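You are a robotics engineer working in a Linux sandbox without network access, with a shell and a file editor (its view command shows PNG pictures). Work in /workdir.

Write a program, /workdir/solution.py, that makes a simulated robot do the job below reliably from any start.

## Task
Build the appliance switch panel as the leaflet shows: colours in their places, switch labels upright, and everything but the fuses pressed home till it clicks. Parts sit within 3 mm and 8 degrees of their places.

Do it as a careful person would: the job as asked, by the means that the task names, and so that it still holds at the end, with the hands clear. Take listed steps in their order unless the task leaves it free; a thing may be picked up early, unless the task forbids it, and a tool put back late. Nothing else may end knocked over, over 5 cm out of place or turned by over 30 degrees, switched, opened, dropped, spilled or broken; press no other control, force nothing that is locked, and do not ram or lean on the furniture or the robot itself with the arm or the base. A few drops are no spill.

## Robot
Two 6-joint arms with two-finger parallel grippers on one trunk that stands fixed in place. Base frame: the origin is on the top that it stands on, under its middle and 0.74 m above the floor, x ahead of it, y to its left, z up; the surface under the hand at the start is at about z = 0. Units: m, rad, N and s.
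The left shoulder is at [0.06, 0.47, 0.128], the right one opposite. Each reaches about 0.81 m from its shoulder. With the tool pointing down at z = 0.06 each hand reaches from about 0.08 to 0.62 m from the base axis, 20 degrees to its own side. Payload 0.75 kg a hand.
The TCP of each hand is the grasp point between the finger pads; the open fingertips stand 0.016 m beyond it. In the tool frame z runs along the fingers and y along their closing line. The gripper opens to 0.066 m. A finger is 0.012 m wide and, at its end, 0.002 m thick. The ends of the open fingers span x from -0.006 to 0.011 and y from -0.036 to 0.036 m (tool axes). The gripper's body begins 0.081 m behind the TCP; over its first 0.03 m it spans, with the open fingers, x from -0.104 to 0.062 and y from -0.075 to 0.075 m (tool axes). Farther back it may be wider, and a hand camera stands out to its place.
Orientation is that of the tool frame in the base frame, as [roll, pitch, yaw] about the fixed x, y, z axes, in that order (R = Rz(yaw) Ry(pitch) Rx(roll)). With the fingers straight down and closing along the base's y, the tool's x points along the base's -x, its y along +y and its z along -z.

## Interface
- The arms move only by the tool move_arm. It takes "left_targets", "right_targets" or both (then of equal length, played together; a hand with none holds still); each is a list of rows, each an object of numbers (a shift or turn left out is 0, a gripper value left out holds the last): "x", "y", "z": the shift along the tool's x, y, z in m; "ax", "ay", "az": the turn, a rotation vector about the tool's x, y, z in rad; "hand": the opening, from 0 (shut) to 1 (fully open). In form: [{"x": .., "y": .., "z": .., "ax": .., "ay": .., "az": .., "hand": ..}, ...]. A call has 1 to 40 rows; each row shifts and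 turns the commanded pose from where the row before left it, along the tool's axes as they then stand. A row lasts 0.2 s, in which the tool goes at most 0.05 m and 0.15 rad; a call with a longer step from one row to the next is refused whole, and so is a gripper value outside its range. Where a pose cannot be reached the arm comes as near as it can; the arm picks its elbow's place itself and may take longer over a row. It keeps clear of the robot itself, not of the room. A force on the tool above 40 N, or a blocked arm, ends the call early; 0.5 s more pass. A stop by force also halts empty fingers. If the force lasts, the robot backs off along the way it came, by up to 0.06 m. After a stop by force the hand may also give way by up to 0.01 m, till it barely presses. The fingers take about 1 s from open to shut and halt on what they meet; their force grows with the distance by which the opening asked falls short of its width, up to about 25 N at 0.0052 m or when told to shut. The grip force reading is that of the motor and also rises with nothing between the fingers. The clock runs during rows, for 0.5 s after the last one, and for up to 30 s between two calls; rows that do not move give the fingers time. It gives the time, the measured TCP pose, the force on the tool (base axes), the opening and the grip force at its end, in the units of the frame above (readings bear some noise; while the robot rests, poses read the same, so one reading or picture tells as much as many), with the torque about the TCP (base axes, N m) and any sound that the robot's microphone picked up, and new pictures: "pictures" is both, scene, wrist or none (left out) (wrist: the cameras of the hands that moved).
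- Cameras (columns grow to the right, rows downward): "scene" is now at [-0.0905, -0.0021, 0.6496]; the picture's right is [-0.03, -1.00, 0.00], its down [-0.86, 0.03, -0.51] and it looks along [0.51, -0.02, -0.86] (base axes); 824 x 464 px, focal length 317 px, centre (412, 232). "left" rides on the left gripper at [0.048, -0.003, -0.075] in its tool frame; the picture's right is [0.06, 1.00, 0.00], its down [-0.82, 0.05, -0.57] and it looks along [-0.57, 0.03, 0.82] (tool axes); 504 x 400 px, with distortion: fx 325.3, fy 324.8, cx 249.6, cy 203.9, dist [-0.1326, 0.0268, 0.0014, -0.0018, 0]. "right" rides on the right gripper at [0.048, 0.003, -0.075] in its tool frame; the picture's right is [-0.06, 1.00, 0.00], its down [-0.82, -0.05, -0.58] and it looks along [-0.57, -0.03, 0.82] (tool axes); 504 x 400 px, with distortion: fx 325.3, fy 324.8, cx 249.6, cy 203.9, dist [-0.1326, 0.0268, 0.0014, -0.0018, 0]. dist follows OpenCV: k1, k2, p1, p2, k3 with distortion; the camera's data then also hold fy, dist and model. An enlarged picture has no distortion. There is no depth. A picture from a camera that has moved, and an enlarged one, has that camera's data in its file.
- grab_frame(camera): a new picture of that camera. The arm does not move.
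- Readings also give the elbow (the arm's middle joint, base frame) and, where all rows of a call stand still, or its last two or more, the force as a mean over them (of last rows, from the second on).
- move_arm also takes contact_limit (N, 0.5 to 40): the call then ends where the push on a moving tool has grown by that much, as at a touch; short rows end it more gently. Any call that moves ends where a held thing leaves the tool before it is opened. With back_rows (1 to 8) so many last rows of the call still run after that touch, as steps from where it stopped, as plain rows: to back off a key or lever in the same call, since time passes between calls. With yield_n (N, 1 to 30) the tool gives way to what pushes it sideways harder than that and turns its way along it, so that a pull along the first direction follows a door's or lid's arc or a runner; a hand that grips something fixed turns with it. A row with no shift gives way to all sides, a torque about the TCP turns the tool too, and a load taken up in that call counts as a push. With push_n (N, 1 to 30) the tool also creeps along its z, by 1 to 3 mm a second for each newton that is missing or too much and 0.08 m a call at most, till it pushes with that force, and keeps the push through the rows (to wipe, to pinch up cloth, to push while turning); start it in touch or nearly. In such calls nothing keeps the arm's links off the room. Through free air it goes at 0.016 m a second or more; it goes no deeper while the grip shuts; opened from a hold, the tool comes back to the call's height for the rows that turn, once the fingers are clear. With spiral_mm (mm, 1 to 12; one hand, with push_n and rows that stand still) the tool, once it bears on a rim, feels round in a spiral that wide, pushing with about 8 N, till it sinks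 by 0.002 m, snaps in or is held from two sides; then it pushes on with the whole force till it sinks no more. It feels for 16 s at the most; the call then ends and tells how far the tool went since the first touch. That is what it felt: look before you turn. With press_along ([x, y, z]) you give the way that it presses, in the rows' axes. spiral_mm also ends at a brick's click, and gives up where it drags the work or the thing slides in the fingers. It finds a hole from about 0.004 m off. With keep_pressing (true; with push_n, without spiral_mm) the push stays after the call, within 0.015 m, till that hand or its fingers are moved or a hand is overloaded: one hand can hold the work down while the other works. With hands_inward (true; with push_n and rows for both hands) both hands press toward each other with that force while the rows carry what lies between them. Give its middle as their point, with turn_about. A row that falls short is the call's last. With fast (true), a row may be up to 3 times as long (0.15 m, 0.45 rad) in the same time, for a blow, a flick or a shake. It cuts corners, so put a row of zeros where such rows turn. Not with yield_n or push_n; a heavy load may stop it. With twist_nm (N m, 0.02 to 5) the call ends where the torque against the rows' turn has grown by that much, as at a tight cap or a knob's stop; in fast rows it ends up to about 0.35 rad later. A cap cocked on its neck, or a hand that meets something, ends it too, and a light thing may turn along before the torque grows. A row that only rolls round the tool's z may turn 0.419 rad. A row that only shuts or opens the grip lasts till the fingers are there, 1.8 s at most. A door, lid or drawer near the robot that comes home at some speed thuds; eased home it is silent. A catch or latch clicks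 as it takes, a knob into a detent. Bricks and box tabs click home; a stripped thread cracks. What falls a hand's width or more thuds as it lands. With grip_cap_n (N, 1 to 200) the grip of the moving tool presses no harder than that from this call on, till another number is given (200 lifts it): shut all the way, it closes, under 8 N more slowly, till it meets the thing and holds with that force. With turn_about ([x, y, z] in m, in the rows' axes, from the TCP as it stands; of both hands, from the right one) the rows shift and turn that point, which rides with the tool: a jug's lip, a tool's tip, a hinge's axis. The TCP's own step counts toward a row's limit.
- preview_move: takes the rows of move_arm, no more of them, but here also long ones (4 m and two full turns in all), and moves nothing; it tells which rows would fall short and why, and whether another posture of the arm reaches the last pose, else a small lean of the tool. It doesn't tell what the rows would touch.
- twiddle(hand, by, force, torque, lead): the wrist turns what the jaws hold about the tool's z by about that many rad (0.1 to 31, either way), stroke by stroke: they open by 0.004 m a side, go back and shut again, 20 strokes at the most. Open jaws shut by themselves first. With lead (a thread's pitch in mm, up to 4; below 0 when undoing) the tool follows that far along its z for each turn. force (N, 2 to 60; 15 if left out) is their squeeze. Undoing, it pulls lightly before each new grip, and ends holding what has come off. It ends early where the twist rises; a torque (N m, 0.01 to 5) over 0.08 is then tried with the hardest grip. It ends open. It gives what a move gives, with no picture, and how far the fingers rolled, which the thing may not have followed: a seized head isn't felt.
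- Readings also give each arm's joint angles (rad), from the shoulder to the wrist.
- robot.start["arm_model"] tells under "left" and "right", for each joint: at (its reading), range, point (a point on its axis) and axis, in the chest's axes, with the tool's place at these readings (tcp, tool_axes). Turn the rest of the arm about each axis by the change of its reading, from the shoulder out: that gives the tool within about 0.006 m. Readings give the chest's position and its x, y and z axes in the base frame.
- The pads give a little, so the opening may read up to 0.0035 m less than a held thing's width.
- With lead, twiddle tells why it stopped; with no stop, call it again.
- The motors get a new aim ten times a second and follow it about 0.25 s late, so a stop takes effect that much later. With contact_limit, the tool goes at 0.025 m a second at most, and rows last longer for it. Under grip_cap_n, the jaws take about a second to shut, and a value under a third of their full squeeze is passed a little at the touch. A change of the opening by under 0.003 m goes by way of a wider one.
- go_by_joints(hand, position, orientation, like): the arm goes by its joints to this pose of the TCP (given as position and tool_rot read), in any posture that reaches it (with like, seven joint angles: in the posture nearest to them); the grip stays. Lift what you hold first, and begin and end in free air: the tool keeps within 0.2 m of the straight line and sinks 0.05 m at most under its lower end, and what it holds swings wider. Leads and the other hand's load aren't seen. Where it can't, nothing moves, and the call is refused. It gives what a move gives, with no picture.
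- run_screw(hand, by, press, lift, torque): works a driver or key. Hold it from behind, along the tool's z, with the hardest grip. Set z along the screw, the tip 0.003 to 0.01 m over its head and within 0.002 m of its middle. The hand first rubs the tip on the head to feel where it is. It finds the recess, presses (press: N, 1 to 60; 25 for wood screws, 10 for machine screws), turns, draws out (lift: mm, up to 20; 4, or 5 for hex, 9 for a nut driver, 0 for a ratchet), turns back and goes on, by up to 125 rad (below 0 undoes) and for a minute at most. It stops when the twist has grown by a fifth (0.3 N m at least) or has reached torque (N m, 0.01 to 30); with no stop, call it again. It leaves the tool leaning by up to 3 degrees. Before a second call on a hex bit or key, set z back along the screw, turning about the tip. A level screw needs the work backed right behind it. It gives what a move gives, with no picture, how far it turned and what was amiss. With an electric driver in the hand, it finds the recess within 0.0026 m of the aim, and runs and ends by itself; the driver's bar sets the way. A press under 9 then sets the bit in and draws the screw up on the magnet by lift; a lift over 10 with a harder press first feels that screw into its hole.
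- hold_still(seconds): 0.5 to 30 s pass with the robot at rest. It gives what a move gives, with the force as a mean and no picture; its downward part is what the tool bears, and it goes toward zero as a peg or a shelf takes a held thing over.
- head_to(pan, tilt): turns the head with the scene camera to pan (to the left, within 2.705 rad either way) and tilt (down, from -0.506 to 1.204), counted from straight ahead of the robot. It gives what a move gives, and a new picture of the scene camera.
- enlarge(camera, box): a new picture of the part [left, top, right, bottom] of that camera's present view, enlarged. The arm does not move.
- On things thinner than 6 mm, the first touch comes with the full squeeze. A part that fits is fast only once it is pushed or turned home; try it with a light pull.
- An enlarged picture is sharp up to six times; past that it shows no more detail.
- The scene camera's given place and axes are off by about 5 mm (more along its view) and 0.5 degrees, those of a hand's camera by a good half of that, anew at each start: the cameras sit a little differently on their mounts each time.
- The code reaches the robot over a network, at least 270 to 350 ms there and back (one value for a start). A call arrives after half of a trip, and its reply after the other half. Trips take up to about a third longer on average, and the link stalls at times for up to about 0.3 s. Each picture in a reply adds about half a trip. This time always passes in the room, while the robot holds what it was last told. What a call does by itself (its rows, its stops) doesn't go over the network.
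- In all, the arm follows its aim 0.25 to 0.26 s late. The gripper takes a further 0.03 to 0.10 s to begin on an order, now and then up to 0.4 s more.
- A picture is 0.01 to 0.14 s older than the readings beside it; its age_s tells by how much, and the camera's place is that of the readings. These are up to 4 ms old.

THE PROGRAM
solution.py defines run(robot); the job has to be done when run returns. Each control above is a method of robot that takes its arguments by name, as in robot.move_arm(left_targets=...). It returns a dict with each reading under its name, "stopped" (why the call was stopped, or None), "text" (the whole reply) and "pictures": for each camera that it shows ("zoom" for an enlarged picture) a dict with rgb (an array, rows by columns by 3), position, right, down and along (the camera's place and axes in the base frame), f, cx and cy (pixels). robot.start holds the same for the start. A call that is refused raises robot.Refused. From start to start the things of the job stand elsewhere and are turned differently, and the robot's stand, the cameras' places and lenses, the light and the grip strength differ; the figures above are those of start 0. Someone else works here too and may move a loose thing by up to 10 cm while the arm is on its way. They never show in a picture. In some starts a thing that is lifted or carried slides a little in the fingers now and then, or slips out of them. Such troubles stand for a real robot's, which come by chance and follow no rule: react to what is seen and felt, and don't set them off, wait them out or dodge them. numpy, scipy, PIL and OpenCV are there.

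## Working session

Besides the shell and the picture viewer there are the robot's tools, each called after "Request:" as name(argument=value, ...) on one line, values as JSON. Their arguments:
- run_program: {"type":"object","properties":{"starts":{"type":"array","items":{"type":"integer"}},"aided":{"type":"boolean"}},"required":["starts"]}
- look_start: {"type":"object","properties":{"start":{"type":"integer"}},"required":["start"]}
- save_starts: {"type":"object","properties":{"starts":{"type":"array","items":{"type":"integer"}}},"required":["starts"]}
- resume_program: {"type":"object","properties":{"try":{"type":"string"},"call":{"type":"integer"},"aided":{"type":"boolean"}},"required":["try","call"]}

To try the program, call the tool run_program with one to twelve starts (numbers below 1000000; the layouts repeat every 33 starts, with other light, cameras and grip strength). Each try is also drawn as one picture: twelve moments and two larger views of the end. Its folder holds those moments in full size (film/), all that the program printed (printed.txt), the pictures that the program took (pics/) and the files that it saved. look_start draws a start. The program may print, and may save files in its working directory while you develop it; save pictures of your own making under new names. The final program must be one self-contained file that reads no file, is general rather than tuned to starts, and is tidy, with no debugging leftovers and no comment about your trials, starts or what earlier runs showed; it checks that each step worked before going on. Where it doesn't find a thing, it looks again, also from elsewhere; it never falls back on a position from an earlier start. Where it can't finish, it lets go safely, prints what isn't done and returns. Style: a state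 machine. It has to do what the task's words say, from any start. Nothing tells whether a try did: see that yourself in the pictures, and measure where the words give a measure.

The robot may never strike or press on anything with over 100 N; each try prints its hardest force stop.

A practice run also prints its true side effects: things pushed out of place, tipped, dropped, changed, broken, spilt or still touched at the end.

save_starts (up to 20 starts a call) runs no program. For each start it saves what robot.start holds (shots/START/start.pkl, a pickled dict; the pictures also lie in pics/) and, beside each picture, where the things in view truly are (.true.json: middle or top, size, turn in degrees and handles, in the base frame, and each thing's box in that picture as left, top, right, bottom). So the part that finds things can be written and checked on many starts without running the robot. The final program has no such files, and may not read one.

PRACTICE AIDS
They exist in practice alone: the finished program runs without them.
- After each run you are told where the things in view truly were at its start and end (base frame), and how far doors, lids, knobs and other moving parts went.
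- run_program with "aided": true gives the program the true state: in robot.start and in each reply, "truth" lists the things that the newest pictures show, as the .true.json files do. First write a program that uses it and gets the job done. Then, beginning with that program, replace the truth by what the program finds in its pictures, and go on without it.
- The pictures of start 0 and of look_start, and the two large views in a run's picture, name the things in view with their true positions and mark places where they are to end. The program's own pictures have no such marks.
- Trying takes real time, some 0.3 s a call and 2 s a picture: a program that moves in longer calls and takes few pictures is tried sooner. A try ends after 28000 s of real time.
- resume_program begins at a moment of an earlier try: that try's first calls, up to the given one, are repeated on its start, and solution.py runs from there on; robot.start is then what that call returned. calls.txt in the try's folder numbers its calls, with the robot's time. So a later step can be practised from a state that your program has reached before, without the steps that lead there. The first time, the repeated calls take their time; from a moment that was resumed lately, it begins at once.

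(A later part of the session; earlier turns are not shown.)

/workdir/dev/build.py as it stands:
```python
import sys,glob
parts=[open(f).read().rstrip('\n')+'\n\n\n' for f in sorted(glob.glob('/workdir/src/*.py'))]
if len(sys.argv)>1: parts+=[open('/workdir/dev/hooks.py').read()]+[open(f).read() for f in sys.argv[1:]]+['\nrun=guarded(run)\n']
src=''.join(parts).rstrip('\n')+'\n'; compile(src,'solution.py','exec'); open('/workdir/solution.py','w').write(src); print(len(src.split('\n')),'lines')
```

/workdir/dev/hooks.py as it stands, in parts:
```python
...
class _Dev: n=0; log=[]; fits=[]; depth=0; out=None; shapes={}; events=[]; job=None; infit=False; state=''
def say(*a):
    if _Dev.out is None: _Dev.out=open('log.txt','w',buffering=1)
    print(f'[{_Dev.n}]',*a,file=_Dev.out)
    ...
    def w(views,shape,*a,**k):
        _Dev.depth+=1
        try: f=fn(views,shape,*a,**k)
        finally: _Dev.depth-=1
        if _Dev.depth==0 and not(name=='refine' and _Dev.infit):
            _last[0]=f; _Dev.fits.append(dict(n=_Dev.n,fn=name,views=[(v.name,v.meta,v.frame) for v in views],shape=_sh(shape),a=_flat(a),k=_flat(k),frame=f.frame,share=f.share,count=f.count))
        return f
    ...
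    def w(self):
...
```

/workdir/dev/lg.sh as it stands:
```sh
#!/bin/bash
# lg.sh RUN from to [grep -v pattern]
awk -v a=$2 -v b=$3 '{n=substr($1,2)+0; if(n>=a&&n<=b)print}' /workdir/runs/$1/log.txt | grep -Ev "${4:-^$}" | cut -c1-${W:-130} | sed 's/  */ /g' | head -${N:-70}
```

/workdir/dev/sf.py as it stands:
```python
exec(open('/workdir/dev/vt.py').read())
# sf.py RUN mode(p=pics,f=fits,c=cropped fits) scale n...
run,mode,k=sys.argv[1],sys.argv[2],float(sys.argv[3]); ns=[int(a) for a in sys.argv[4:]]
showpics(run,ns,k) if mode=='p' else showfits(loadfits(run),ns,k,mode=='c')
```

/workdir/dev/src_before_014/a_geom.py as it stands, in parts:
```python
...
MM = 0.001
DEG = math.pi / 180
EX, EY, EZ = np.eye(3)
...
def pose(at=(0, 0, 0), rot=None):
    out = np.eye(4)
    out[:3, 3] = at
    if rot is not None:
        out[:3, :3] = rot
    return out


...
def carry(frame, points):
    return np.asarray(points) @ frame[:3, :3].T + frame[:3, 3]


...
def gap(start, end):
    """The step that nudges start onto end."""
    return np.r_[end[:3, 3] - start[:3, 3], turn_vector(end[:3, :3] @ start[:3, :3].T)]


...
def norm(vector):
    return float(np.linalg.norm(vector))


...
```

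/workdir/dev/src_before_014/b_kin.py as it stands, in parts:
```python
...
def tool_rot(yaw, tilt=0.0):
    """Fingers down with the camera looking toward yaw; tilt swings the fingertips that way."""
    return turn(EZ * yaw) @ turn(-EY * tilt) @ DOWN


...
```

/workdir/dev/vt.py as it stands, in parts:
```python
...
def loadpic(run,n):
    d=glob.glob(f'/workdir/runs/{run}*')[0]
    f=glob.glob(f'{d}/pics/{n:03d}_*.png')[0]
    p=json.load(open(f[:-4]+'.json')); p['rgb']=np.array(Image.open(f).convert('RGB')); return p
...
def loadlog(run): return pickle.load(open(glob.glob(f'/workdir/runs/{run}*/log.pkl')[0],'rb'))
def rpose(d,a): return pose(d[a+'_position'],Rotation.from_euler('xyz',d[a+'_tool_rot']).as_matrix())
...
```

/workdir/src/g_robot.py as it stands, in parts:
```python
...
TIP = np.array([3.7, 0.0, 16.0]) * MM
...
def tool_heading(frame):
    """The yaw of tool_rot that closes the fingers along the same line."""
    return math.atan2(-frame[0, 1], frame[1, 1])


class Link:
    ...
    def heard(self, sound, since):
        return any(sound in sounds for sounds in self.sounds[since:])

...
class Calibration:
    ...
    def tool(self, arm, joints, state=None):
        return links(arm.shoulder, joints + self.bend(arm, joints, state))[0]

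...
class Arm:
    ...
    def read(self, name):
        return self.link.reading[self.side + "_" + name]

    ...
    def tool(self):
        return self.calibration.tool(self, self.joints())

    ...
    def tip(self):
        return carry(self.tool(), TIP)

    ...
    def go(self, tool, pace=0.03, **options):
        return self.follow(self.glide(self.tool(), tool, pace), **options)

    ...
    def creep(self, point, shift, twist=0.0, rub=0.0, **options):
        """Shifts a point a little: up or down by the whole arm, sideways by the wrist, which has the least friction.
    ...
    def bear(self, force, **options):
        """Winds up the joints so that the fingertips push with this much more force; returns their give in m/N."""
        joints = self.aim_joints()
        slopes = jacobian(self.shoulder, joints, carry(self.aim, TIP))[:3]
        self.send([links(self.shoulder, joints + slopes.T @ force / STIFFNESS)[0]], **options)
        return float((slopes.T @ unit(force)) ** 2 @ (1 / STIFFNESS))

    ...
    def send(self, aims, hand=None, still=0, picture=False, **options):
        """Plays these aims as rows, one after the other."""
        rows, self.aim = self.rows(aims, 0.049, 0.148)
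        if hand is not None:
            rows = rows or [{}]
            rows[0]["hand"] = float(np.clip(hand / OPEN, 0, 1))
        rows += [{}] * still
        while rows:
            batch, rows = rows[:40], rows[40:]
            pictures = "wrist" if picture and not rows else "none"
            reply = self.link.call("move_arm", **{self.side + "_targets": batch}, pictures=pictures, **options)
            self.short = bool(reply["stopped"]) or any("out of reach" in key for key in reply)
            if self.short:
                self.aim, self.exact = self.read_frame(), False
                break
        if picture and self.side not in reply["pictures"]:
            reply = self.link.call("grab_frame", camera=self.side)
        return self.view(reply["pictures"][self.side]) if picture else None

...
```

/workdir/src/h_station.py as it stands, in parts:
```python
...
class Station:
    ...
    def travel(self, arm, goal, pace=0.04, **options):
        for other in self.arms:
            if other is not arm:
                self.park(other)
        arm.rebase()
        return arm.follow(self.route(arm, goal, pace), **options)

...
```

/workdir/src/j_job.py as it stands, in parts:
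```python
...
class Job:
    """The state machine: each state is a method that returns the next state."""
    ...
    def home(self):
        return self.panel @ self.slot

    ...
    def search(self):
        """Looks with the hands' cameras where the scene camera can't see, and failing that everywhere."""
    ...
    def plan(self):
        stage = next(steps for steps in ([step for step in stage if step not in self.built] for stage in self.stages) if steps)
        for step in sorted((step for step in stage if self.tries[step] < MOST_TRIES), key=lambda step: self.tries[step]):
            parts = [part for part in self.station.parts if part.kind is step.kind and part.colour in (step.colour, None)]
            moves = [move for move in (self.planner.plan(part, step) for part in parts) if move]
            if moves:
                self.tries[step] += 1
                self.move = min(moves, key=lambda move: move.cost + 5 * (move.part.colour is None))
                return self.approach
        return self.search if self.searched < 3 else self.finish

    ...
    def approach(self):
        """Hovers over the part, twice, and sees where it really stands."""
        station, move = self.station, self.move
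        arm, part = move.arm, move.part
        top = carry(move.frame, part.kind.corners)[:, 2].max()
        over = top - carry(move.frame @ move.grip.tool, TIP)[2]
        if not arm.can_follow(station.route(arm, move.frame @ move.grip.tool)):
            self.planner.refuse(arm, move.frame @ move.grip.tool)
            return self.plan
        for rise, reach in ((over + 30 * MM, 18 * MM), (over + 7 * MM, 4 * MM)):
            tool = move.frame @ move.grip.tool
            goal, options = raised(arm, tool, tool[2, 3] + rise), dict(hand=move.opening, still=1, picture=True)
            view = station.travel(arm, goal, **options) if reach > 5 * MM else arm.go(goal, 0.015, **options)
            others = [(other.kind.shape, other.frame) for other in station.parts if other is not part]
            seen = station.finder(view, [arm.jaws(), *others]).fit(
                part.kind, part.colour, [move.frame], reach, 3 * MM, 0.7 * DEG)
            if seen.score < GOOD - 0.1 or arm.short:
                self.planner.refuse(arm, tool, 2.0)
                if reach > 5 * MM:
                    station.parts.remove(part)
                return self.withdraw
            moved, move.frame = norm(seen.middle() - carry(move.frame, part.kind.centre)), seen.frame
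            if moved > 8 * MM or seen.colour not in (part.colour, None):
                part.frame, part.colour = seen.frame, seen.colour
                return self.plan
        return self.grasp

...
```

Request:
run_program(starts=[0,1,10,3])

```text
start 0: the program ran to its end; ended at 1653 s after 722 calls; force stops 0; side effects: none; picture: runs/014_start0/film.png
truly, at the start (base frame, m): brown fuse middle [0.559, -0.363, 0.019], turned 42.0 degrees; black fuse middle [0.279, -0.433, 0.019], turned -34.0 degrees; brown fuse middle [0.329, -0.119, 0.019], turned 108.0 degrees; red fuse middle [0.541, -0.427, 0.019], turned 38.0 degrees; fuse yoke middle [0.365, 0.235, 0.018], turned -90.0 degrees; fuse cover middle [0.312, -0.306, 0.007], turned 102.0 degrees; switch yoke middle [0.285, 0.235, 0.018], turned -90.0 degrees; switch cover middle [0.549, -0.241, 0.007], turned 76.0 degrees; orange oven switch middle [0.239, 0.101, 0.02], turned 0.0 degrees; orange fuse barrel middle [0.302, 0.408, 0.021], turned -27.0 degrees; fuse cap middle [0.21, -0.103, 0.01], turned 5.0 degrees; blue fridge switch middle [0.576, 0.217, 0.02], turned 7.0 degrees; blue fuse barrel middle [0.658, 0.31, 0.021], turned -176.0 degrees; fuse cap middle [0.211, -0.407, 0.01], turned -100.0 degrees; green washer switch middle [0.369, 0.443, 0.02], turned -157.0 degrees; green fuse barrel middle [0.082, 0.123, 0.021], turned -157.0 degrees
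truly, at the end (base frame, m): brown fuse middle [0.377, -0.015, 0.072], turned 89.0 degrees; red fuse middle [0.377, -0.045, 0.072], turned 103.0 degrees; fuse cover middle [0.377, 0.0, 0.059], turned 90.0 degrees; switch cover middle [0.303, 0.0, 0.059], turned 90.0 degrees; orange oven switch middle [0.303, 0.045, 0.058], turned -90.0 degrees; fuse cap middle [0.377, 0.045, 0.084], turned 8.0 degrees; blue fridge switch middle [0.303, 0.015, 0.058], turned -90.0 degrees; blue fuse barrel middle [0.377, 0.015, 0.059], turned 135.0 degrees; fuse cap middle [0.377, -0.045, 0.084], turned -27.0 degrees; green washer switch middle [0.303, -0.015, 0.058], turned -90.0 degrees; green fuse barrel middle [0.377, -0.015, 0.059], turned 167.0 degrees; fuse cap middle [0.377, 0.015, 0.084], turned 15.0 degrees; yellow hood switch middle [0.303, -0.045, 0.058], turned -90.0 degrees; yellow fuse barrel middle [0.377, -0.045, 0.059], turned 10.0 degrees; fuse cap middle [0.377, -0.015, 0.084], turned 37.0 degrees
The panel is built.

start 1: the program ran to its end; ended at 1458 s after 592 calls; force stops 0; side effects: none; picture: runs/014_start1/film.png
truly, at the start (base frame, m): brown fuse middle [0.208, -0.062, 0.019], turned 57.0 degrees; black fuse middle [0.205, -0.469, 0.019], turned 22.0 degrees; brown fuse middle [0.554, -0.348, 0.019], turned -23.0 degrees; red fuse middle [0.389, -0.442, 0.019], turned -14.0 degrees; fuse yoke middle [0.365, 0.135, 0.018], turned -90.0 degrees; fuse cover middle [0.378, -0.333, 0.007], turned -84.0 degrees; switch yoke middle [0.285, 0.135, 0.018], turned -90.0 degrees; switch cover middle [0.233, -0.307, 0.007], turned -105.0 degrees; orange oven switch middle [0.181, 0.114, 0.02], turned 85.0 degrees; orange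 fuse barrel middle [0.528, -0.011, 0.021], turned 106.0 degrees; fuse cap middle [0.294, -0.496, 0.01], turned 21.0 degrees; blue fridge switch middle [0.542, -0.139, 0.02], turned -150.0 degrees; blue fuse barrel middle [0.45, 0.272, 0.021], turned -32.0 degrees; fuse cap middle [0.534, -0.196, 0.01], turned 176.0 degrees; green washer switch middle [0.461, -0.136, 0.02], turned 28.0 degrees; green fuse barrel middle [0.108, 0.331, 0.021], turned -56.0 degrees
truly, at the end (base frame, m): black fuse middle [0.205, -0.469, 0.019], turned 22.0 degrees; fuse cover middle [0.377, -0.1, 0.059], turned -90.0 degrees; switch cover middle [0.303, -0.1, 0.059], turned -90.0 degrees; orange oven switch middle [0.303, -0.055, 0.058], turned -90.0 degrees; orange fuse barrel middle [0.377, -0.055, 0.059], turned 101.0 degrees; fuse cap middle [0.294, -0.496, 0.01], turned 21.0 degrees; blue fridge switch middle [0.303, -0.085, 0.058], turned -90.0 degrees; blue fuse barrel middle [0.377, -0.085, 0.059], turned -66.0 degrees; fuse cap middle [0.534, -0.196, 0.01], turned 176.0 degrees; green washer switch middle [0.303, -0.115, 0.058], turned -90.0 degrees; green fuse barrel middle [0.377, -0.115, 0.059], turned -13.0 degrees; fuse cap middle [0.577, -0.28, 0.01], turned -37.0 degrees; yellow hood switch middle [0.303, -0.145, 0.058], turned -90.0 degrees; yellow fuse barrel middle [0.377, -0.145, 0.059], turned 16.0 degrees; fuse cap middle [0.324, -0.602, 0.01], turned 114.0 degrees
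Not done: the black fuse for place 2.
Not done: the black cap for place 1.
Not done: the black cap for place 2.
Not done: the black cap for place 3.
Not done: the black cap for place 4.

start 10: the program ran to its end; ended at 1821 s after 833 calls; force stops 2, the hardest at 48 N; side effects: none; picture: runs/014_start10/film.png
truly, at the start (base frame, m): brown fuse middle [0.144, -0.06, 0.019], turned 72.0 degrees; black fuse middle [0.265, -0.485, 0.019], turned 150.0 degrees; brown fuse middle [0.115, -0.185, 0.019], turned 124.0 degrees; red fuse middle [0.266, -0.406, 0.019], turned -136.0 degrees; fuse yoke middle [0.315, 0.085, 0.018], turned -90.0 degrees; fuse cover middle [0.327, -0.554, 0.007], turned -88.0 degrees; switch yoke middle [0.235, 0.085, 0.018], turned -90.0 degrees; switch cover middle [0.053, -0.321, 0.007], turned 136.0 degrees; orange oven switch middle [0.307, 0.262, 0.02], turned -79.0 degrees; orange fuse barrel middle [0.483, 0.044, 0.021], turned -177.0 degrees; fuse cap middle [0.408, -0.225, 0.01], turned -155.0 degrees; blue fridge switch middle [0.137, 0.258, 0.02], turned -16.0 degrees; blue fuse barrel middle [0.436, -0.037, 0.021], turned 169.0 degrees; fuse cap middle [0.445, -0.558, 0.01], turned -153.0 degrees; green washer switch middle [0.268, 0.321, 0.02], turned -148.0 degrees; green fuse barrel middle [0.51, 0.253, 0.021], turned -8.0 degrees
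truly, at the end (base frame, m): brown fuse middle [0.327, -0.105, 0.072], turned 49.0 degrees; fuse cover middle [0.327, -0.15, 0.059], turned 90.0 degrees; switch cover middle [0.253, -0.15, 0.059], turned -90.0 degrees; orange oven switch middle [0.253, -0.105, 0.058], turned -90.0 degrees; orange fuse barrel middle [0.327, -0.105, 0.059], turned 165.0 degrees; fuse cap middle [0.327, -0.195, 0.084], turned 131.0 degrees; blue fridge switch middle [0.253, -0.135, 0.058], turned -91.0 degrees; blue fuse barrel middle [0.327, -0.135, 0.059], turned -172.0 degrees; fuse cap middle [0.327, -0.105, 0.084], turned -77.0 degrees; green washer switch middle [0.253, -0.165, 0.058], turned -90.0 degrees; green fuse barrel middle [0.327, -0.165, 0.059], turned -74.0 degrees; fuse cap middle [0.327, -0.135, 0.084], turned -80.0 degrees; yellow hood switch middle [0.253, -0.195, 0.058], turned -90.0 degrees; yellow fuse barrel middle [0.327, -0.195, 0.059], turned -102.0 degrees; fuse cap middle [0.327, -0.165, 0.084], turned -160.0 degrees
The panel is built.

start 3: the program ran to its end; ended at 1849 s after 872 calls; force stops 0; side effects: none; picture: runs/014_start3/film.png
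truly, at the start (base frame, m): brown fuse middle [0.315, -0.263, 0.019], turned 172.0 degrees; black fuse middle [0.436, -0.08, 0.019], turned 139.0 degrees; brown fuse middle [0.548, -0.301, 0.019], turned 80.0 degrees; red fuse middle [0.501, -0.273, 0.019], turned 134.0 degrees; fuse yoke middle [0.362, 0.122, 0.018], turned -91.0 degrees; fuse cover middle [0.367, -0.333, 0.007], turned 92.0 degrees; switch yoke middle [0.295, 0.148, 0.018], turned -90.0 degrees; switch cover middle [0.221, -0.38, 0.007], turned -8.0 degrees; orange oven switch middle [0.469, 0.4, 0.02], turned -84.0 degrees; orange fuse barrel middle [0.118, 0.248, 0.021], turned -101.0 degrees; fuse cap middle [0.514, -0.465, 0.01], turned -20.0 degrees; blue fridge switch middle [0.467, 0.041, 0.02], turned -83.0 degrees; blue fuse barrel middle [0.494, 0.22, 0.021], turned 145.0 degrees; fuse cap middle [0.362, -0.533, 0.01], turned 39.0 degrees; green washer switch middle [0.533, -0.049, 0.02], turned 49.0 degrees; green fuse barrel middle [0.205, 0.013, 0.021], turned -137.0 degrees
truly, at the end (base frame, m): fuse cover middle [0.377, -0.1, 0.059], turned 90.0 degrees; switch cover middle [0.303, -0.1, 0.059], turned 90.0 degrees; orange oven switch middle [0.303, -0.055, 0.058], turned -90.0 degrees; orange fuse barrel middle [0.377, -0.055, 0.059], turned -15.0 degrees; fuse cap middle [0.377, -0.055, 0.084], turned 40.0 degrees; blue fridge switch middle [0.303, -0.085, 0.058], turned -90.0 degrees; fuse cap middle [0.377, -0.115, 0.084], turned 111.0 degrees; green washer switch middle [0.303, -0.115, 0.058], turned -90.0 degrees; fuse cap middle [0.377, -0.085, 0.084], turned 132.0 degrees; yellow hood switch middle [0.303, -0.145, 0.058], turned -90.0 degrees; yellow fuse barrel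 middle [0.377, -0.145, 0.059], turned 110.0 degrees; fuse cap middle [0.377, -0.145, 0.084], turned -132.0 degrees
The panel is built.
```

```bash
cd /workdir
cat > dev/sm.py <<'E'
# sm.py RUN... : one line per move
import sys,re,glob
for run in sys.argv[1:]:
  for d in sorted(glob.glob(f'/workdir/runs/{run}*')):
    print('#',d.split('/')[-1]); cur=None; n0=0
    def flush():
        if cur: print(cur)
    for l in open(d+'/log.txt'):
        m=re.match(r'\[(\d+)\] (.*)',l)
        if not m: print(l.rstrip()[:150]); continue
        n,t=m.groups()
        if t.startswith('plan > approach'):
            flush(); g=re.search(r'== (\S+) (.*?) -> (.*?) \| (\w)\w+ tilt (\S+)',t); cur=f"{n} {g[1]} {g[2]}{' >bench' if 'bench' in g[3] else ''} {g[4]}{g[5]}:"
        elif cur is None: continue
        elif '!!' in t:
            s=re.search(r'heard: ([\w, ]+)',t)
            if s: cur+=' ['+s[1].strip()+']'
            if 'stopped' in t.lower(): cur+=' [STOP@%s %s]'%(n,re.sub(r'.*[Ss]topped:? ?','',t)[:28])
            if 'out of reach' in t: cur+=' [OOR]'
        elif 'rub' in t: cur+='r'
        elif 'bear' in t: cur+='b'
        elif t.strip().startswith('held'):
            v=[float(x) for x in re.findall(r'-?\d+\.\d*',t.split('[')[-1])]
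            if 'False' in t: cur+=' LOST'
            elif max(map(abs,v))>2: cur+=' slid%s'%[round(x) for x in v]
        else:
            g=re.match(r'(\w+) > (\w+)',t)
            if g:
                normal={('approach','grasp'):'',('grasp','bring'):'',('bring','align'):'',('align','insert'):' I',('insert','release'):'',('release','press'):' P',('press','inspect'):'',('inspect','audit'):' ok',('audit','survey'):'',('survey','plan'):'',('release','inspect'):'',('withdraw','survey'):''}
                cur+=normal.get(g.groups(),' %s>%s'%g.groups())
                if g[1] in('survey','search') and 'missing []' not in t: cur+=' miss'+re.sub(r"[' ]",'',re.search(r'missing (\[.*?\]), cl',t)[1])[:60]
    flush()
E
python3 dev/sm.py 014 | cut -c1-230
```

```text
# 014_start0
36 grey switch yoke l5: I [snap]r Pbbbbbb ok
73 grey fuse yoke l15: I P [snap]b ok
102 orange switch l5: I P [snap]b ok
131 blue switch l10: I P [snap]b ok
163 green switch l10: I P [snap] ok
197 yellow switch l10: I Pb [snap]b ok
228 orange barrel l10: I P [snap]b ok
257 blue barrel l20: I P [snap]b ok
288 green barrel r15: I P [snap]b ok
319 yellow barrel l25: I Pb [snap]b ok
349 white switch cover r10: I P [snap]b ok
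380 white fuse cover r15: I P [snap]b ok
411 brown fuse r25: I ok
436 black fuse r20: approach>plan
438 brown fuse r15: approach>withdraw survey>search miss[(fuse,black)] search>plan miss[(fuse,black)]
451 red fuse r10: I ok miss[(fuse,black)]
477 brown fuse r15: approach>withdraw survey>search miss[(fuse,black)] search>plan miss[(fuse,black)]
490 brown fuse r10: approach>plan
492 black fuse r20: approach>plan
495 brown fuse r10: approach>plan
497 black fuse r20: I ok
521 brown fuse r-10: I ok
545 black cap l10: I P [snap]b ok
577 black cap l20: I P [snap]b [pop] inspect>pressbbbbbbb inspect>pressbbbbbbbbb inspect>pressbbbbbbbbbb ok
660 black cap r15: I Pbb [snap]b ok
694 black cap r10: approach>plan
695 black cap r10: approach>plan
696 black cap r5: I Pb [snap]b ok survey>finish finish>None
# 014_start1
36 grey switch yoke r25: slid[-2, 0, -2, 0, 0, 0] I P [snap]b ok
66 grey fuse yoke r35: I P [snap]b ok
96 orange switch l20: I P [snap] ok
127 blue switch r10: I P [snap]b ok
157 green switch r5: I P [snap]b ok
186 yellow switch l35: I Pb [snap]b ok
213 orange barrel r30: grasp>withdraw
229 blue barrel l30: I P [snap]b ok
260 green barrel l36: approach>plan
261 yellow barrel r20: I P [snap]b ok
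295 orange barrel l30: I P [snap]b ok
326 green barrel l35: approach>plan
327 green barrel >bench l-11: grasp>set_down set_down>withdraw
348 green barrel r5: grasp>withdraw
366 green barrel r5: grasp>withdraw
381 green barrel r5: I P [snap] ok
409 white switch cover r5: I P [snap]b ok
439 white fuse cover r5: I P [snap]b ok
469 brown fuse r5: I ok
493 black fuse r-10: approach>plan
495 brown fuse r6: I ok survey>search miss[(fuse,black)] search>plan miss[(fuse,black)]
522 red fuse r5: I ok miss[(fuse,black)] plan>search search>plan plan>search search>plan plan>finish finish>None
# 014_start10
36 grey switch yoke r10: I P [snap]b ok
67 grey fuse yoke r20: I P [snap]b ok
97 orange switch l25: I P [snap]b ok
125 blue switch l31: I [pop]rr P [snap, snap]r ok
157 green switch l39: I Pb [snap]b ok
188 yellow switch r-10: I P [snap]b ok
218 orange barrel l30: I P [snap] ok
248 blue barrel r10: I P [snap]b ok
278 green barrel >bench l5: grasp>set_down set_down>withdraw
299 yellow barrel >bench l5: grasp>set_down set_down>withdraw
320 green barrel r5: I P [snap]b ok
352 yellow barrel r5: I P [snap]b ok
382 white switch cover r-0: approach>plan
383 white fuse cover r0: I P [snap] ok
414 white switch cover r15: [pop, pop] [STOP@421 in row 40 (right hand): the ] [snap, snap, pop] [STOP@424 in row 13 (right hand): the ] [snap, pop] slid[13, 1, 3, 2, 17, -6] align>put_aside put_aside>set_down set_down>withdraw
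442 white switch cover r5: I P [snap, snap]b ok
475 brown fuse r5: I ok
500 black fuse r5: I ok
526 brown fuse r5: I slid[2, 0, -2, 0, 2, 0] ok
551 red fuse r5: I ok
576 black cap r5: I Pbb [snap, pop]bbbb inspect>pressbbbbbbbb inspect>pressbbbbbbbbb inspect>pressbbbbbbbbbb ok
666 black cap r5: I P [snap, pop, snap]bbbbbb inspect>pressbbbbbbbb inspect>pressbbbbbbbbb inspect>pressbbbbbbbbbb ok
755 black cap r6: I P [snap]b ok
790 black cap r5: I P [snap]b [pop] inspect>pressbbb [pop]bbbb [snap] ok survey>finish finish>None
# 014_start3
38 grey switch yoke r25: I P [snap]b ok miss[(fuse,black)]
68 grey fuse yoke r20: I P [snap]b ok miss[(fuse,black)]
100 orange switch l20: approach>withdraw survey>search miss[(fuse,black)] search>plan
112 blue switch l25: I P [snap] ok
143 green switch r26: grasp>withdraw
158 yellow switch l40: I P [snap]b [pop] inspect>pressbbbbbbb inspect>pressbbbbbbbbb inspect>pressbbbbbbbbbb ok
244 orange switch l20: I P [snap, snap]b ok
273 green switch r21: I P [snap]b ok
305 orange barrel l25: I P [snap]b ok
335 blue barrel l30: I P [snap] ok
363 green barrel r5: I Pb [snap]b ok
395 yellow barrel >bench l5: grasp>set_down set_down>withdraw
416 yellow barrel r5: I P [snap]b [pop] inspect>pressbbbbbbbb inspect>pressbbbbbbbbb inspect>pressbbbbbbbbbb ok
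499 white switch cover r0: slid[-1, 0, 0, 0, -3, 0] slid[-1, 0, 0, 0, -6, 0] I P [snap]b ok
530 white fuse cover r5: I P [snap, snap]b ok
561 brown fuse r5: I ok
586 black fuse r5: slid[-2, 0, 0, 0, -1, 0] I ok
613 brown fuse r5: I ok
638 red fuse r5: I ok
664 black cap r10: I P [snap]b ok
697 black cap r5: I P [snap, pop]bbbbbb inspect>pressbbbbbbbb inspect>pressbbbbbbbbbb inspect>pressbbbbbbbbbb ok
789 black cap r5: I Pbb [snap]b ok
827 black cap r5: I Pbb [snap]b [pop] inspect>pressbbbbbbbb [pop] [snap] ok survey>finish finish>None
```

```bash
cd /workdir; ls -la --time-style=full-iso runs/014_start*/log.txt runs/014_start*/film.png | cut -c30-; ls -la --time-style=full-iso runs/014_start0/p0*.jpg | sed -n '1p;$p' | cut -c30-; N=45 W=150 dev/lg.sh 014_start0 588 612; echo; N=30 W=150 dev/lg.sh 014_start3 170 192
```

```text
211 1970-01-01 00:00:00.000000000 +0000 runs/014_start0/film.png
919 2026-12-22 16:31:34.909041209 +0000 runs/014_start0/log.txt
421 1970-01-01 00:00:00.000000000 +0000 runs/014_start1/film.png
215 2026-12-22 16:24:54.505939610 +0000 runs/014_start1/log.txt
756 1970-01-01 00:00:00.000000000 +0000 runs/014_start10/film.png
945 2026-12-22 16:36:45.249762272 +0000 runs/014_start10/log.txt
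583 1970-01-01 00:00:00.000000000 +0000 runs/014_start3/film.png
761 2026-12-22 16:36:56.351640613 +0000 runs/014_start3/log.txt
59 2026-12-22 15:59:56.093062031 +0000 runs/014_start0/p0005_scene.jpg
24 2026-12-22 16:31:27.716648165 +0000 runs/014_start0/p0721_right.jpg
[588] creep [ 0.8 -0.3 -4.2] > [ 0.2 -0.5 -4.3] rel [-0.7 -0.2 19.4 0.1] F [0. 1. 3.]
[589] creep [ 0.7 0.2 -4.2] > [ 0.4 -0.3 -3.6] rel [-0.3 -0.5 15.8 0.2] F [ 1. -2. 2.]
[590] creep [ 0.3 0.5 -4.2] > [ 0.7 0.3 -4. ] rel [ 0.5 -0.2 11.9 0.1] F [1. 0. 2.]
[591] creep [-0.5 0.2 -4.2] > [ 0.2 -0.2 -4.7] rel [ 0.6 -0.3 7.2 0.2] F [ 1. -0. 2.]
[592] creep [-0.6 0.3 -4.2] > [-0.4 0.2 -3.8] rel [ 0.2 -0.1 3.4 0.2] F [-1. 1. 1.]
[593] creep [-0.2 0.1 -2.6] > [-0.2 -0.3 -0.4] rel [ 0. -0.4 3. 0.2] F [ 0. -1. 3.]
[594] rel 0.79 0.80 | 0.81 [ 0.4 -0.3 2.6 0.7 -0.3 0.3] F [-1. -0. 3.]
[594] insert > release 
[597] release > press 
[599] !! heard: snap
[599] bear [-0.3 0.1 -1.5] give 1.70 F [ 1. 1. 12.]
[601] !! heard: pop
[601] creep [0. 0. 8.] > [-0.4 0.6 7.7] F [ 0. 0. -4.]
[601] press > inspect 
[606] inspect > press share 0.82 [-0.1 1.2 -1.1 0.5 0.4 0. ] 
[608] bear [-0.3 0.1 -1. ] give 1.69 F [-2. 2. 6.]
[609] bear [ 0.1 -0.1 -0.2] give 1.68 F [-2. 1. 11.]
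[610] bear [-0. 0. -0.1] give 1.67 F [-0. 1. 13.]
[611] bear [-0. 0. -0.1] give 1.66 F [ 2. -1. 18.]
[612] bear [-0.1 0.1 -0. ] give 1.64 F [-3. 2. 16.]

[170] creep [-0.1 0.3 -6. ] > [-0.2 -0.8 -2.2] rel [-0. -1.3 19.2 0.2] F [ 0. -2. 2.]
[171] creep [ 0. 1.3 -6. ] > [-0.4 -0.1 -3.4] rel [-0.5 -1.3 15.8 0. ] F [ 2. -3. 2.]
[172] creep [ 0. 0. -4.3] > [ 0. 0.1 -1.6] rel [-0.5 -1.1 14.2 0.1] F [-0. -1. 3.]
[173] creep [ 0. 0. -2.7] > [-0.1 -0.1 -0.7] rel [-0.6 -1.2 13.5 0.1] F [-0. -0. 1.]
[174] rel 0.79 0.81 | 0.85 [-0.5 -0.9 13.6 0.6 0.1 0.1] F [-1. -1. 2.]
[174] insert > release 
[175] release > press 
[177] !! heard: snap
[177] bear [ 0.2 -0.3 -1.5] give 2.44 F [ 1. -0. 4.]
[179] !! heard: pop
[180] creep [0. 0. 8.] > [-0.1 0.9 9.2] F [-0. -0. -3.]
[180] press > inspect 
[185] inspect > press share 0.85 [-0.2 -0.4 0.2 -0.3 -0. 0.1] 
[187] bear [ 0.1 -0.3 -1.5] give 2.43 F [-2. 2. 6.]
[188] bear [ 0.1 -0.1 -0.2] give 2.42 F [-0. 2. 12.]
[189] bear [ 0. -0.1 -0.1] give 2.40 F [-0. -1. 13.]
[190] bear [-0. 0. -0.] give 2.38 F [-2. 5. 13.]
[191] bear [-0.1 0. -0.1] give 2.36 F [-2. 2. 17.]
[192] bear [-0. -0.1 -0.1] give 2.34 F [ 1. 1. 25.]
```

```bash
cd /workdir; N=30 W=210 dev/lg.sh 014_start10 414 428; echo; N=30 W=150 dev/lg.sh 014_start10 134 152
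```

```text
[414] survey > plan 9 parts, missing [], clutter [[667.0, -649.0], [722.0, 556.0]] 
[414] plan > approach == white switch cover -> white switch cover | right tilt 15 yaw -44>90 open 66 cost 1.0 at [ 55. -320. -0.] elb 2.57 2.12 
[416] fit switch cover white 0.81 [-1.6 0.3 0.7 0.6 -0.1 -0. ]
[417] fit switch cover white 0.79 [-0.2 -0.1 0. 0.3 -0.2 -0. ]
[417] approach > grasp 
[420] held True 0.72 0.72 [ 0.5 -0. 0.1 0.2 0.9 0.1]
[420] grasp > bring opening 51.3 held [-0.3 -0. 0.1 0.2 0.8 0.1] 
[421] !! heard: pop, pop | stopped in row 40 (right hand): the force on the tool passed its limit at 40 N (the readings are from after the stop); the commanded pose is now the measured one
[422] rel 0.10 0.10 0.16 | 0.63 [-25. -0.8 96.8 1.6 1.7 2.3] F [-3. -4. 6.]
[422] bring > align 
[424] !! heard: snap, snap, pop | stopped in row 13 (right hand): the force on the tool passed its limit at 48 N (the readings are from after the stop); the commanded pose is now the measured one
[424] rel 0.06 0.15 0.22 | 0.23 [-29.3 -2.3 70.9 0.9 2.4 4. ] F [ 0. 0. -3.]
[425] !! heard: snap, pop
[425] rel 0.17 0.26 0.33 | 0.77 [ 3.9 -0.2 41.4 1.2 -0.8 0. ] F [ 1. -0. 2.]
[426] held True 0.18 0.28 0.75 [12.6 0.8 2.6 1.9 17.4 -6. ]
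[426] rel 0.18 0.28 0.75 | 0.80 [ 3.3 -10.3 35.4 -16. -4.7 5.4] F [1. 0. 1.]
[426] align > put_aside 
[426] put_aside > set_down 
[428] held True 0.57 0.72 [ 0.6 -0.3 -0.9 0.2 0.2 -0.3]

[134] rel 0.72 0.74 | 0.90 [ 3. -0.6 50.6 -0.3 -0.1 -0.1] F [ 1. -1. 0.]
[134] bring > align 
[135] rel 0.72 0.76 | 0.89 [-0.5 2.9 25.4 0.4 0.1 0.2] F [ 1. -2. 1.]
[135] align > insert 
[136] creep [ 0.5 -2.9 -5.4] > [ 0.9 -2.7 -2. ] rel [ 0.5 -0.3 23.4 0. ] F [ 0. -0. 2.]
[137] creep [-0.5 0.3 -5.5] > [-0.8 -1. -1.1] rel [-0.1 -1.3 22.4 -0.1] F [ 1. -1. 1.]
[138] !! heard: pop
[138] creep [ 0.1 1.3 -6.6] rub 1.0 > [-0.6 0.5 -6.5] rel [-0.5 -0.7 15.9 -0.5] F [ 1. -4. 0.]
[139] creep [ 0. 0. -4.4] > [ 0.1 -0.1 -0.4] rel [-0.4 -0.9 15.5 -0.6] F [ 1. -3. 2.]
[140] creep [ 0. 0. -4.7] rub 1.0 > [ 0.1 -0.1 -3.4] rel [-0.2 -0.9 12.2 -0.6] F [-1. 1. -0.]
[141] rel 0.72 0.79 | 0.84 [-0.1 -1.2 12.2 -0.5 -1. -0.5] F [-2. 2. 1.]
[141] insert > release 
[142] release > press 
[144] creep [-0. -0. -8.9] > [ 0.4 -0.7 -2.9] F [ 1. -0. 3.]
[145] !! heard: snap, snap
[145] creep [-0. -0. -8.9] rub 1.0 > [ 0.1 -0.9 -3. ] F [-1. 2. 3.]
[148] creep [0. 0. 8.] > [ 0.4 -0.1 7.5] F [-1. 2. -3.]
[148] press > inspect 
[150] inspect > audit share 0.74 [-0.5 -0.3 0.3 -0.9 0.6 -0.6] 
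[150] audit > survey 
```

```bash
cd /workdir; python3 dev/sf.py 014_start10 p 0.8 417 420 422 424 425 426; python3 - <<'E'
exec(open('/workdir/dev/vt.py').read())
L=loadlog('014_start10')
for e in L[418:426]:
    if 'right_position' in e: print(e['n'],e['call'],len(e['kw'].get('right_targets',[])),np.array(e['right_position']).round(3),(np.array(e['right_tool_rot'])/DEG).round(),e['right_grip_width'],e['time'])
E
```

```text
419 move_arm 2 [ 0.037 -0.31   0.021] [-179.   14.  135.] 0.0513 1021.3
420 move_arm 7 [ 0.037 -0.31   0.045] [-179.   14.  135.] 0.0513 1023.6
421 move_arm 40 [ 0.23  -0.174  0.17 ] [177.  18. -89.] 0.0529 1032.7
423 go_by_joints 0 [ 0.227 -0.176  0.169] [176.  17. -88.] 0.0524 1035.0
424 move_arm 23 [ 0.226 -0.175  0.144] [176.  17. -87.] 0.0527 1038.3
425 move_arm 17 [ 0.257 -0.174  0.115] [179.  18. -90.] 0.0522 1043.5
426 move_arm 7 [ 0.257 -0.172  0.115] [180.  18. -90.] 0.0522 1046.6
```

View /workdir/dev/m.png

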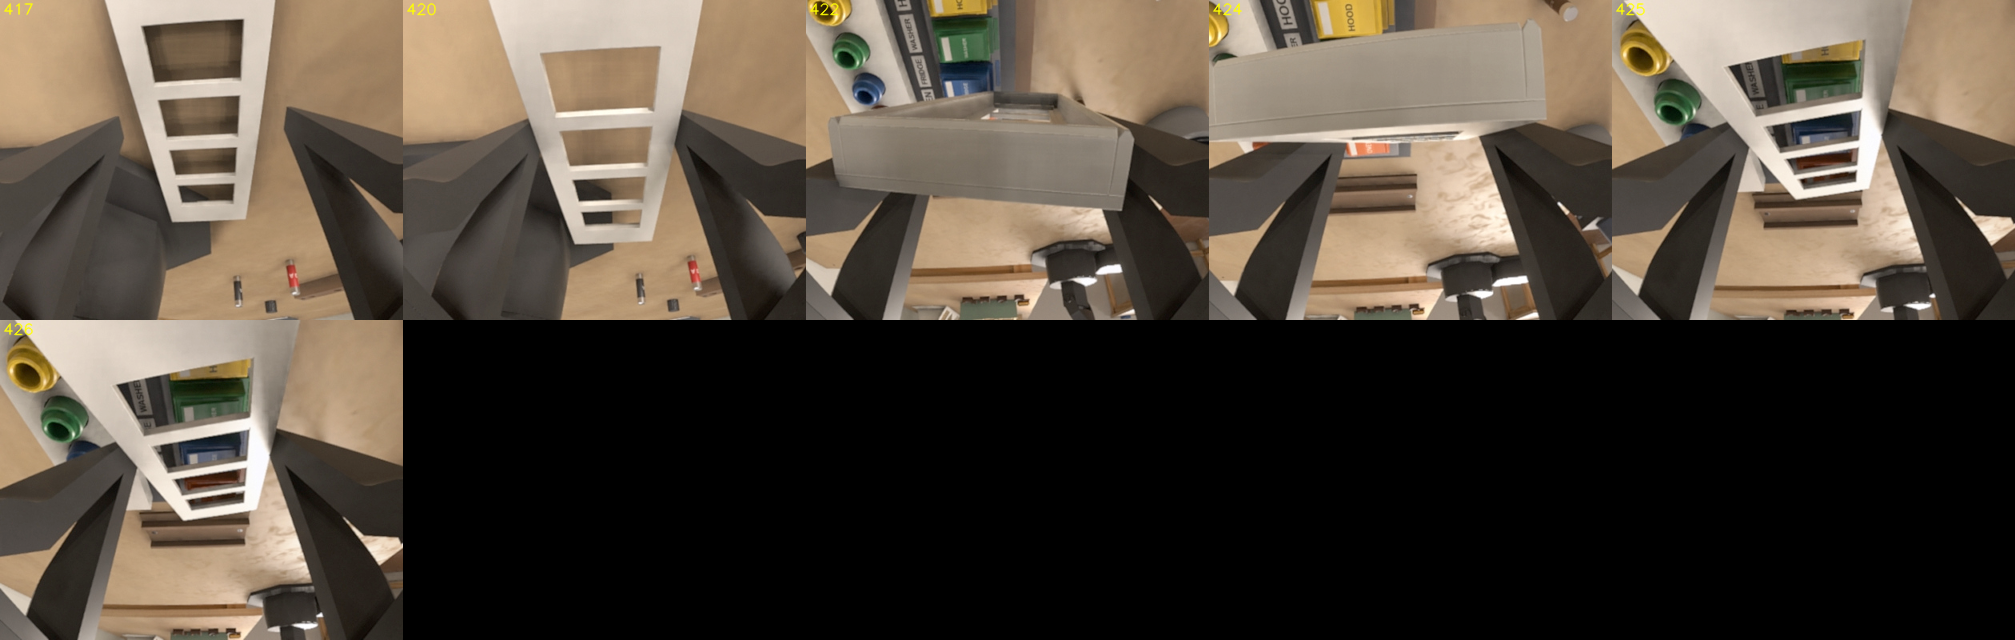

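```bash
cd /workdir
python3 - <<'E'
exec(open('/workdir/dev/vt.py').read())
for r in ('014_start0','014_start10','014_start3'):
    L=loadlog(r); print(r)
    for i,e in enumerate(L):
        if 'pop' in str(e.get('heard','')) and not 420<e['n']<426:
            side='left' if 'left_targets' in e['kw'] else 'right'
            for k in range(i-2,i+1):
                a,b=L[k-1],L[k]; rows=b['kw'][side+'_targets']; R=rpose(a,side)[:3,:3]
                cmd=R@np.sum([[w.get(c,0) for c in 'xyz'] for w in rows],0)
                print(' ',b['n'],len(rows),'cmd',(cmd*1e3).round(1),'mv',(gap(rpose(a,side),rpose(b,side))[:3]*1e3).round(1),'w %.1f'%(b[side+'_grip_width']*1e3),'F',np.round(b[side+'_contact_force']),b.get('heard',''))
            print()
E
ls shots/1; python3 -c "
import json;d=json.load(open('/workdir/shots/1/pics/000_scene.true.json'));print(str(d)[:900])"
```

```text
014_start0
  599 2 cmd [-0.5  0.9 -5.1] mv [-0.3  0.1 -1.5] w 8.5 F [ 1.  1. 12.] snap
  600 1 cmd [ 0.5 -0.8  5.1] mv [-0.1  0.3  0.2] w 8.5 F [-2.  3.  7.] 
  601 4 cmd [ 1.6 -2.1 37.4] mv [-0.5  0.6  7.7] w 8.5 F [ 0.  0. -4.] pop

014_start10
  136 5 cmd [ 0.6 -1.8 -6.2] mv [ 1.  -2.4 -2. ] w 31.0 F [ 0. -0.  2.] 
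  137 4 cmd [ 0.2  0.  -2.1] mv [-0.8 -0.9 -1.1] w 31.0 F [ 1. -1.  1.] 
  138 29 cmd [ 1.8  0.7 -2.3] mv [-0.5  0.5 -6.5] w 31.0 F [ 1. -4.  0.] pop

  599 2 cmd [-0.5 -0.6 -3.3] mv [ 0.2  0.3 -0.2] w 7.8 F [1. 1. 9.] 
  600 2 cmd [-0.4 -0.6 -3.3] mv [-0.1  0.  -0.1] w 7.8 F [-2. -2. 10.] 
  601 2 cmd [-0.4 -0.6 -3.3] mv [-0.2 -0.3 -1.1] w 7.8 F [-1. -2. 15.] snap, pop

  686 6 cmd [  1.    2.8 -14.8] mv [1.5 1.4 0.3] w 8.4 F [-2. -4. -1.] 
  687 8 cmd [ -2.7  -1.9 -14.7] mv [ 0.   1.6 -9.3] w 8.5 F [1. 0. 6.] 
  688 2 cmd [-0.5 -0.6 -3. ] mv [-0.3 -0.1 -0.9] w 8.5 F [-0. -1. 12.] snap, pop, snap

  812 8 cmd [ -2.9  -2.6 -14.1] mv [ 1.   0.9 -9.2] w 8.2 F [1. 0. 6.] 
  813 2 cmd [-0.5 -0.6 -2.6] mv [-0.1 -0.4 -1.3] w 8.2 F [ 1.  0. 15.] snap
  814 1 cmd [0.5 0.6 2.6] mv [ 0.  -0.1 -0.1] w 8.2 F [-1. -1. 10.] pop

  823 2 cmd [-0.5 -0.6 -2.5] mv [ 0.   0.  -0.1] w 9.1 F [-2. -4. 10.] 
  824 2 cmd [-0.5 -0.6 -2.5] mv [0. 0. 0.] w 9.1 F [ 0. -2. 15.] 
  825 2 cmd [-0.5 -0.6 -2.5] mv [ 0.   0.  -0.1] w 9.1 F [-2. -2. 14.] pop

014_start3
  177 2 cmd [-0.6  1.4 -7.2] mv [ 0.2 -0.3 -1.5] w 33.6 F [ 1. -0.  4.] snap
  178 1 cmd [ 0.5 -1.3  7.2] mv [0.  0.1 0. ] w 33.6 F [-3.  4.  4.] 
  179 1 cmd [0. 0. 0.] mv [-1.6 -0.2 -0.1] w 39.8 F [-2.  2.  3.] pop

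  433 2 cmd [-0.7 -0.8 -3.3] mv [ 0.4  0.7 -1.2] w 22.6 F [-3. -4.  5.] snap
  434 1 cmd [0.7 0.7 3.3] mv [0. 0. 0.] w 22.6 F [-1. -3.  6.] 
  435 1 cmd [0. 0. 0.] mv [-1.6  1.4 -0.2] w 28.6 F [-2. -2.  8.] pop

  719 6 cmd [2.7 4.  3.6] mv [2.4 2.6 5.1] w 8.0 F [ 1.  1. -3.] 
  720 10 cmd [ -3.4  -3.8 -38.1] mv [ -0.2  -0.2 -14.1] w 8.0 F [ 3.  2. 10.] 
  721 2 cmd [-0.5 -0.6 -4. ] mv [ 0.  -0.5 -0.9] w 8.0 F [ 1.  0. 14.] snap, pop

  850 2 cmd [-0.6 -0.6 -3.4] mv [ 0.1 -0.1 -0.3] w 8.7 F [-1. -2.  9.] 
  851 2 cmd [-0.6 -0.6 -3.3] mv [-0.1 -0.2 -1. ] w 8.6 F [-0. -1. 15.] snap
  852 1 cmd [ 1.6  1.6 10.1] mv [-0.3  0.   0.2] w 8.7 F [-2. -3.  2.] pop

  866 2 cmd [-0.5 -0.5 -3.3] mv [-0.1  0.   0. ] w 8.6 F [ 1.  2. 28.] 
  867 2 cmd [-0.5 -0.5 -3.3] mv [0.1 0.  0. ] w 8.6 F [-2. -1. 26.] 
  868 1 cmd [ 3.6  3.7 26.8] mv [-0.2 -0.2  0.2] w 8.6 F [-3. -2.  2.] pop

pics
start.pkl
{'time_s': 0.0, 'things': [{'name': 'brown fuse', 'centre': [0.208, -0.062, 0.019], 'size': [0.01, 0.01, 0.038], 'yaw': 57.0, 'tilt': 0, 'foot_top_z': [0.0, 0.038], 'box': [401, 260, 406, 270]}, {'name': 'black fuse', 'centre': [0.205, -0.469, 0.019], 'size': [0.01, 0.01, 0.038], 'yaw': 22.0, 'tilt': 0, 'foot_top_z': [0.0, 0.038], 'box': [554, 235, 564, 245]}, {'name': 'brown fuse', 'centre': [0.554, -0.348, 0.019], 'size': [0.01, 0.01, 0.038], 'yaw': -23.0, 'tilt': 0, 'foot_top_z': [0.0, 0.038], 'box': [471, 147, 477, 158]}, {'name': 'red fuse', 'centre': [0.389, -0.442, 0.019], 'size': [0.01, 0.01, 0.038], 'yaw': -14.0, 'tilt': 0, 'foot_top_z': [0.0, 0.038], 'box': [518, 182, 526, 193]}, {'name': 'fuse yoke', 'centre': [0.365, 0.135, 0.018], 'size': [0.15, 0.046, 0.008], 'yaw': -90.0, 'tilt': 0, 'foot_top_z': [0.014, 0.022], 'box': [289, 213, 349, 237]}, {'name': 'fuse cover', 'centre'
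```

```bash
cd /workdir; cat > dev/x7.py <<'E'
_ls=leaflet_stages
def leaflet_stages():
    s=_ls(); return [s[0][1:],s[2][:2],s[4][:1],s[5][:1]]
_fin=Job.finish
def finish(self):
    S=self.station; arm=self.move.arm; L=self.link; P=self.panel
    G=self.home()@self.move.grip.tool; rot=tool_rot(tool_heading(G),10*DEG)
    def at(x,y,z,r=rot): return pose(carry(P,np.array([x,y,z])*MM)-r@(TIP-EX*np.clip(r[2,0]*30,-5,5)*MM),r)
    def exact(T):
        arm.go(T,.004,free=False)
        for _ in range(3):
            m=carry(T,TIP)-arm.tip()
            if norm(m)<1.2*MM: break
            arm.creep(arm.tip(),m,free=False)
    def push(d,step,most,stop,gentle=True):
        n=len(L.sounds); k=0
        while k*step<most and not L.heard(stop,n) and not arm.short: arm.bear(d*step,still=1); k+=1
        say('   pushed',k*step)
        if gentle:
            for _ in range(math.ceil(k/2)+2): arm.bear(-d*step*2)
        return L.heard('pop',n)
    def poke(name,x,y,z,opening,most=16,stop='snap',wide=0):
        say('POKE',name); n=len(L.sounds)
        arm.go(at(x,y,60),.015,hand=(opening+wide)*MM,still=3); exact(at(x,y,z+4))
        if wide: arm.send([],hand=opening*MM,still=1)
        arm.go(at(x,y,z+1),.003,free=False,still=1); push(-EZ,2.5,most,stop)
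        arm.creep(arm.tip(),EZ*6*MM,free=False)
        if wide: arm.send([],hand=(opening+wide)*MM)
        arm.go(pose(np.r_[arm.tool()[:2,3],at(x,y,60)[2,3]],rot),.008,free=False); say('RESULT',name,L.sounds[n:]); return L.heard('pop',n)
    def probe():
        poke('cap',37,45,42,8); poke('barrel45',37,45,10,23.2,10,wide=7); poke('barrel15',37,15,10,22.6,10,wide=7); poke('yoke',37,0,8,38,12)
    def shove(name,x,y,z,d):
        say('SHOVE',name); n=len(L.sounds); d=np.array(d,float)
        p=np.array([x,y,0])-d*(11+(5 if d[1] else 3)+4)
        arm.go(at(*p[:2],60),.015,hand=0,still=4); exact(at(*p[:2],z)); exact(at(*(p+d*3)[:2],z))
        push(d,1.2,26,'pop'); arm.go(at(*p[:2],z),.004,free=False); arm.go(at(*p[:2],60),.008,free=False); say('RESULT',name,L.sounds[n:])
    S.travel(arm,at(37,45,70))
    probe()
    if poke('cap30',37,45,42,8,30,'pop'): probe()
    if poke('yoke end 30',37,-58,8,30,30,'pop'): probe()
    shove('cap x',37,45,35,(-1,0,0)); probe()
    shove('cap y',37,45,35,(0,-1,0)); probe()
    shove('barrel15 x',37,15,16,(-1,0,0)); probe()
    say('PULL'); n=len(L.sounds); arm.go(at(37,45,60),.015,hand=30*MM,still=3); exact(at(37,45,31)); arm.send([],hand=0,still=2); say('gripped',L.sounds[n:])
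    arm.creep(arm.tip(),EZ*1.5*MM,free=False); push(EZ,1.5,24,'pop',False); say('RESULT pull',L.sounds[n:])
    arm.send([],hand=30*MM,picture=True,still=2); arm.go(at(37,45,60),.008,free=False); probe()
    return None
Job.finish=finish
E
python3 dev/build.py dev/x7.py
```

```text
2184 lines
```

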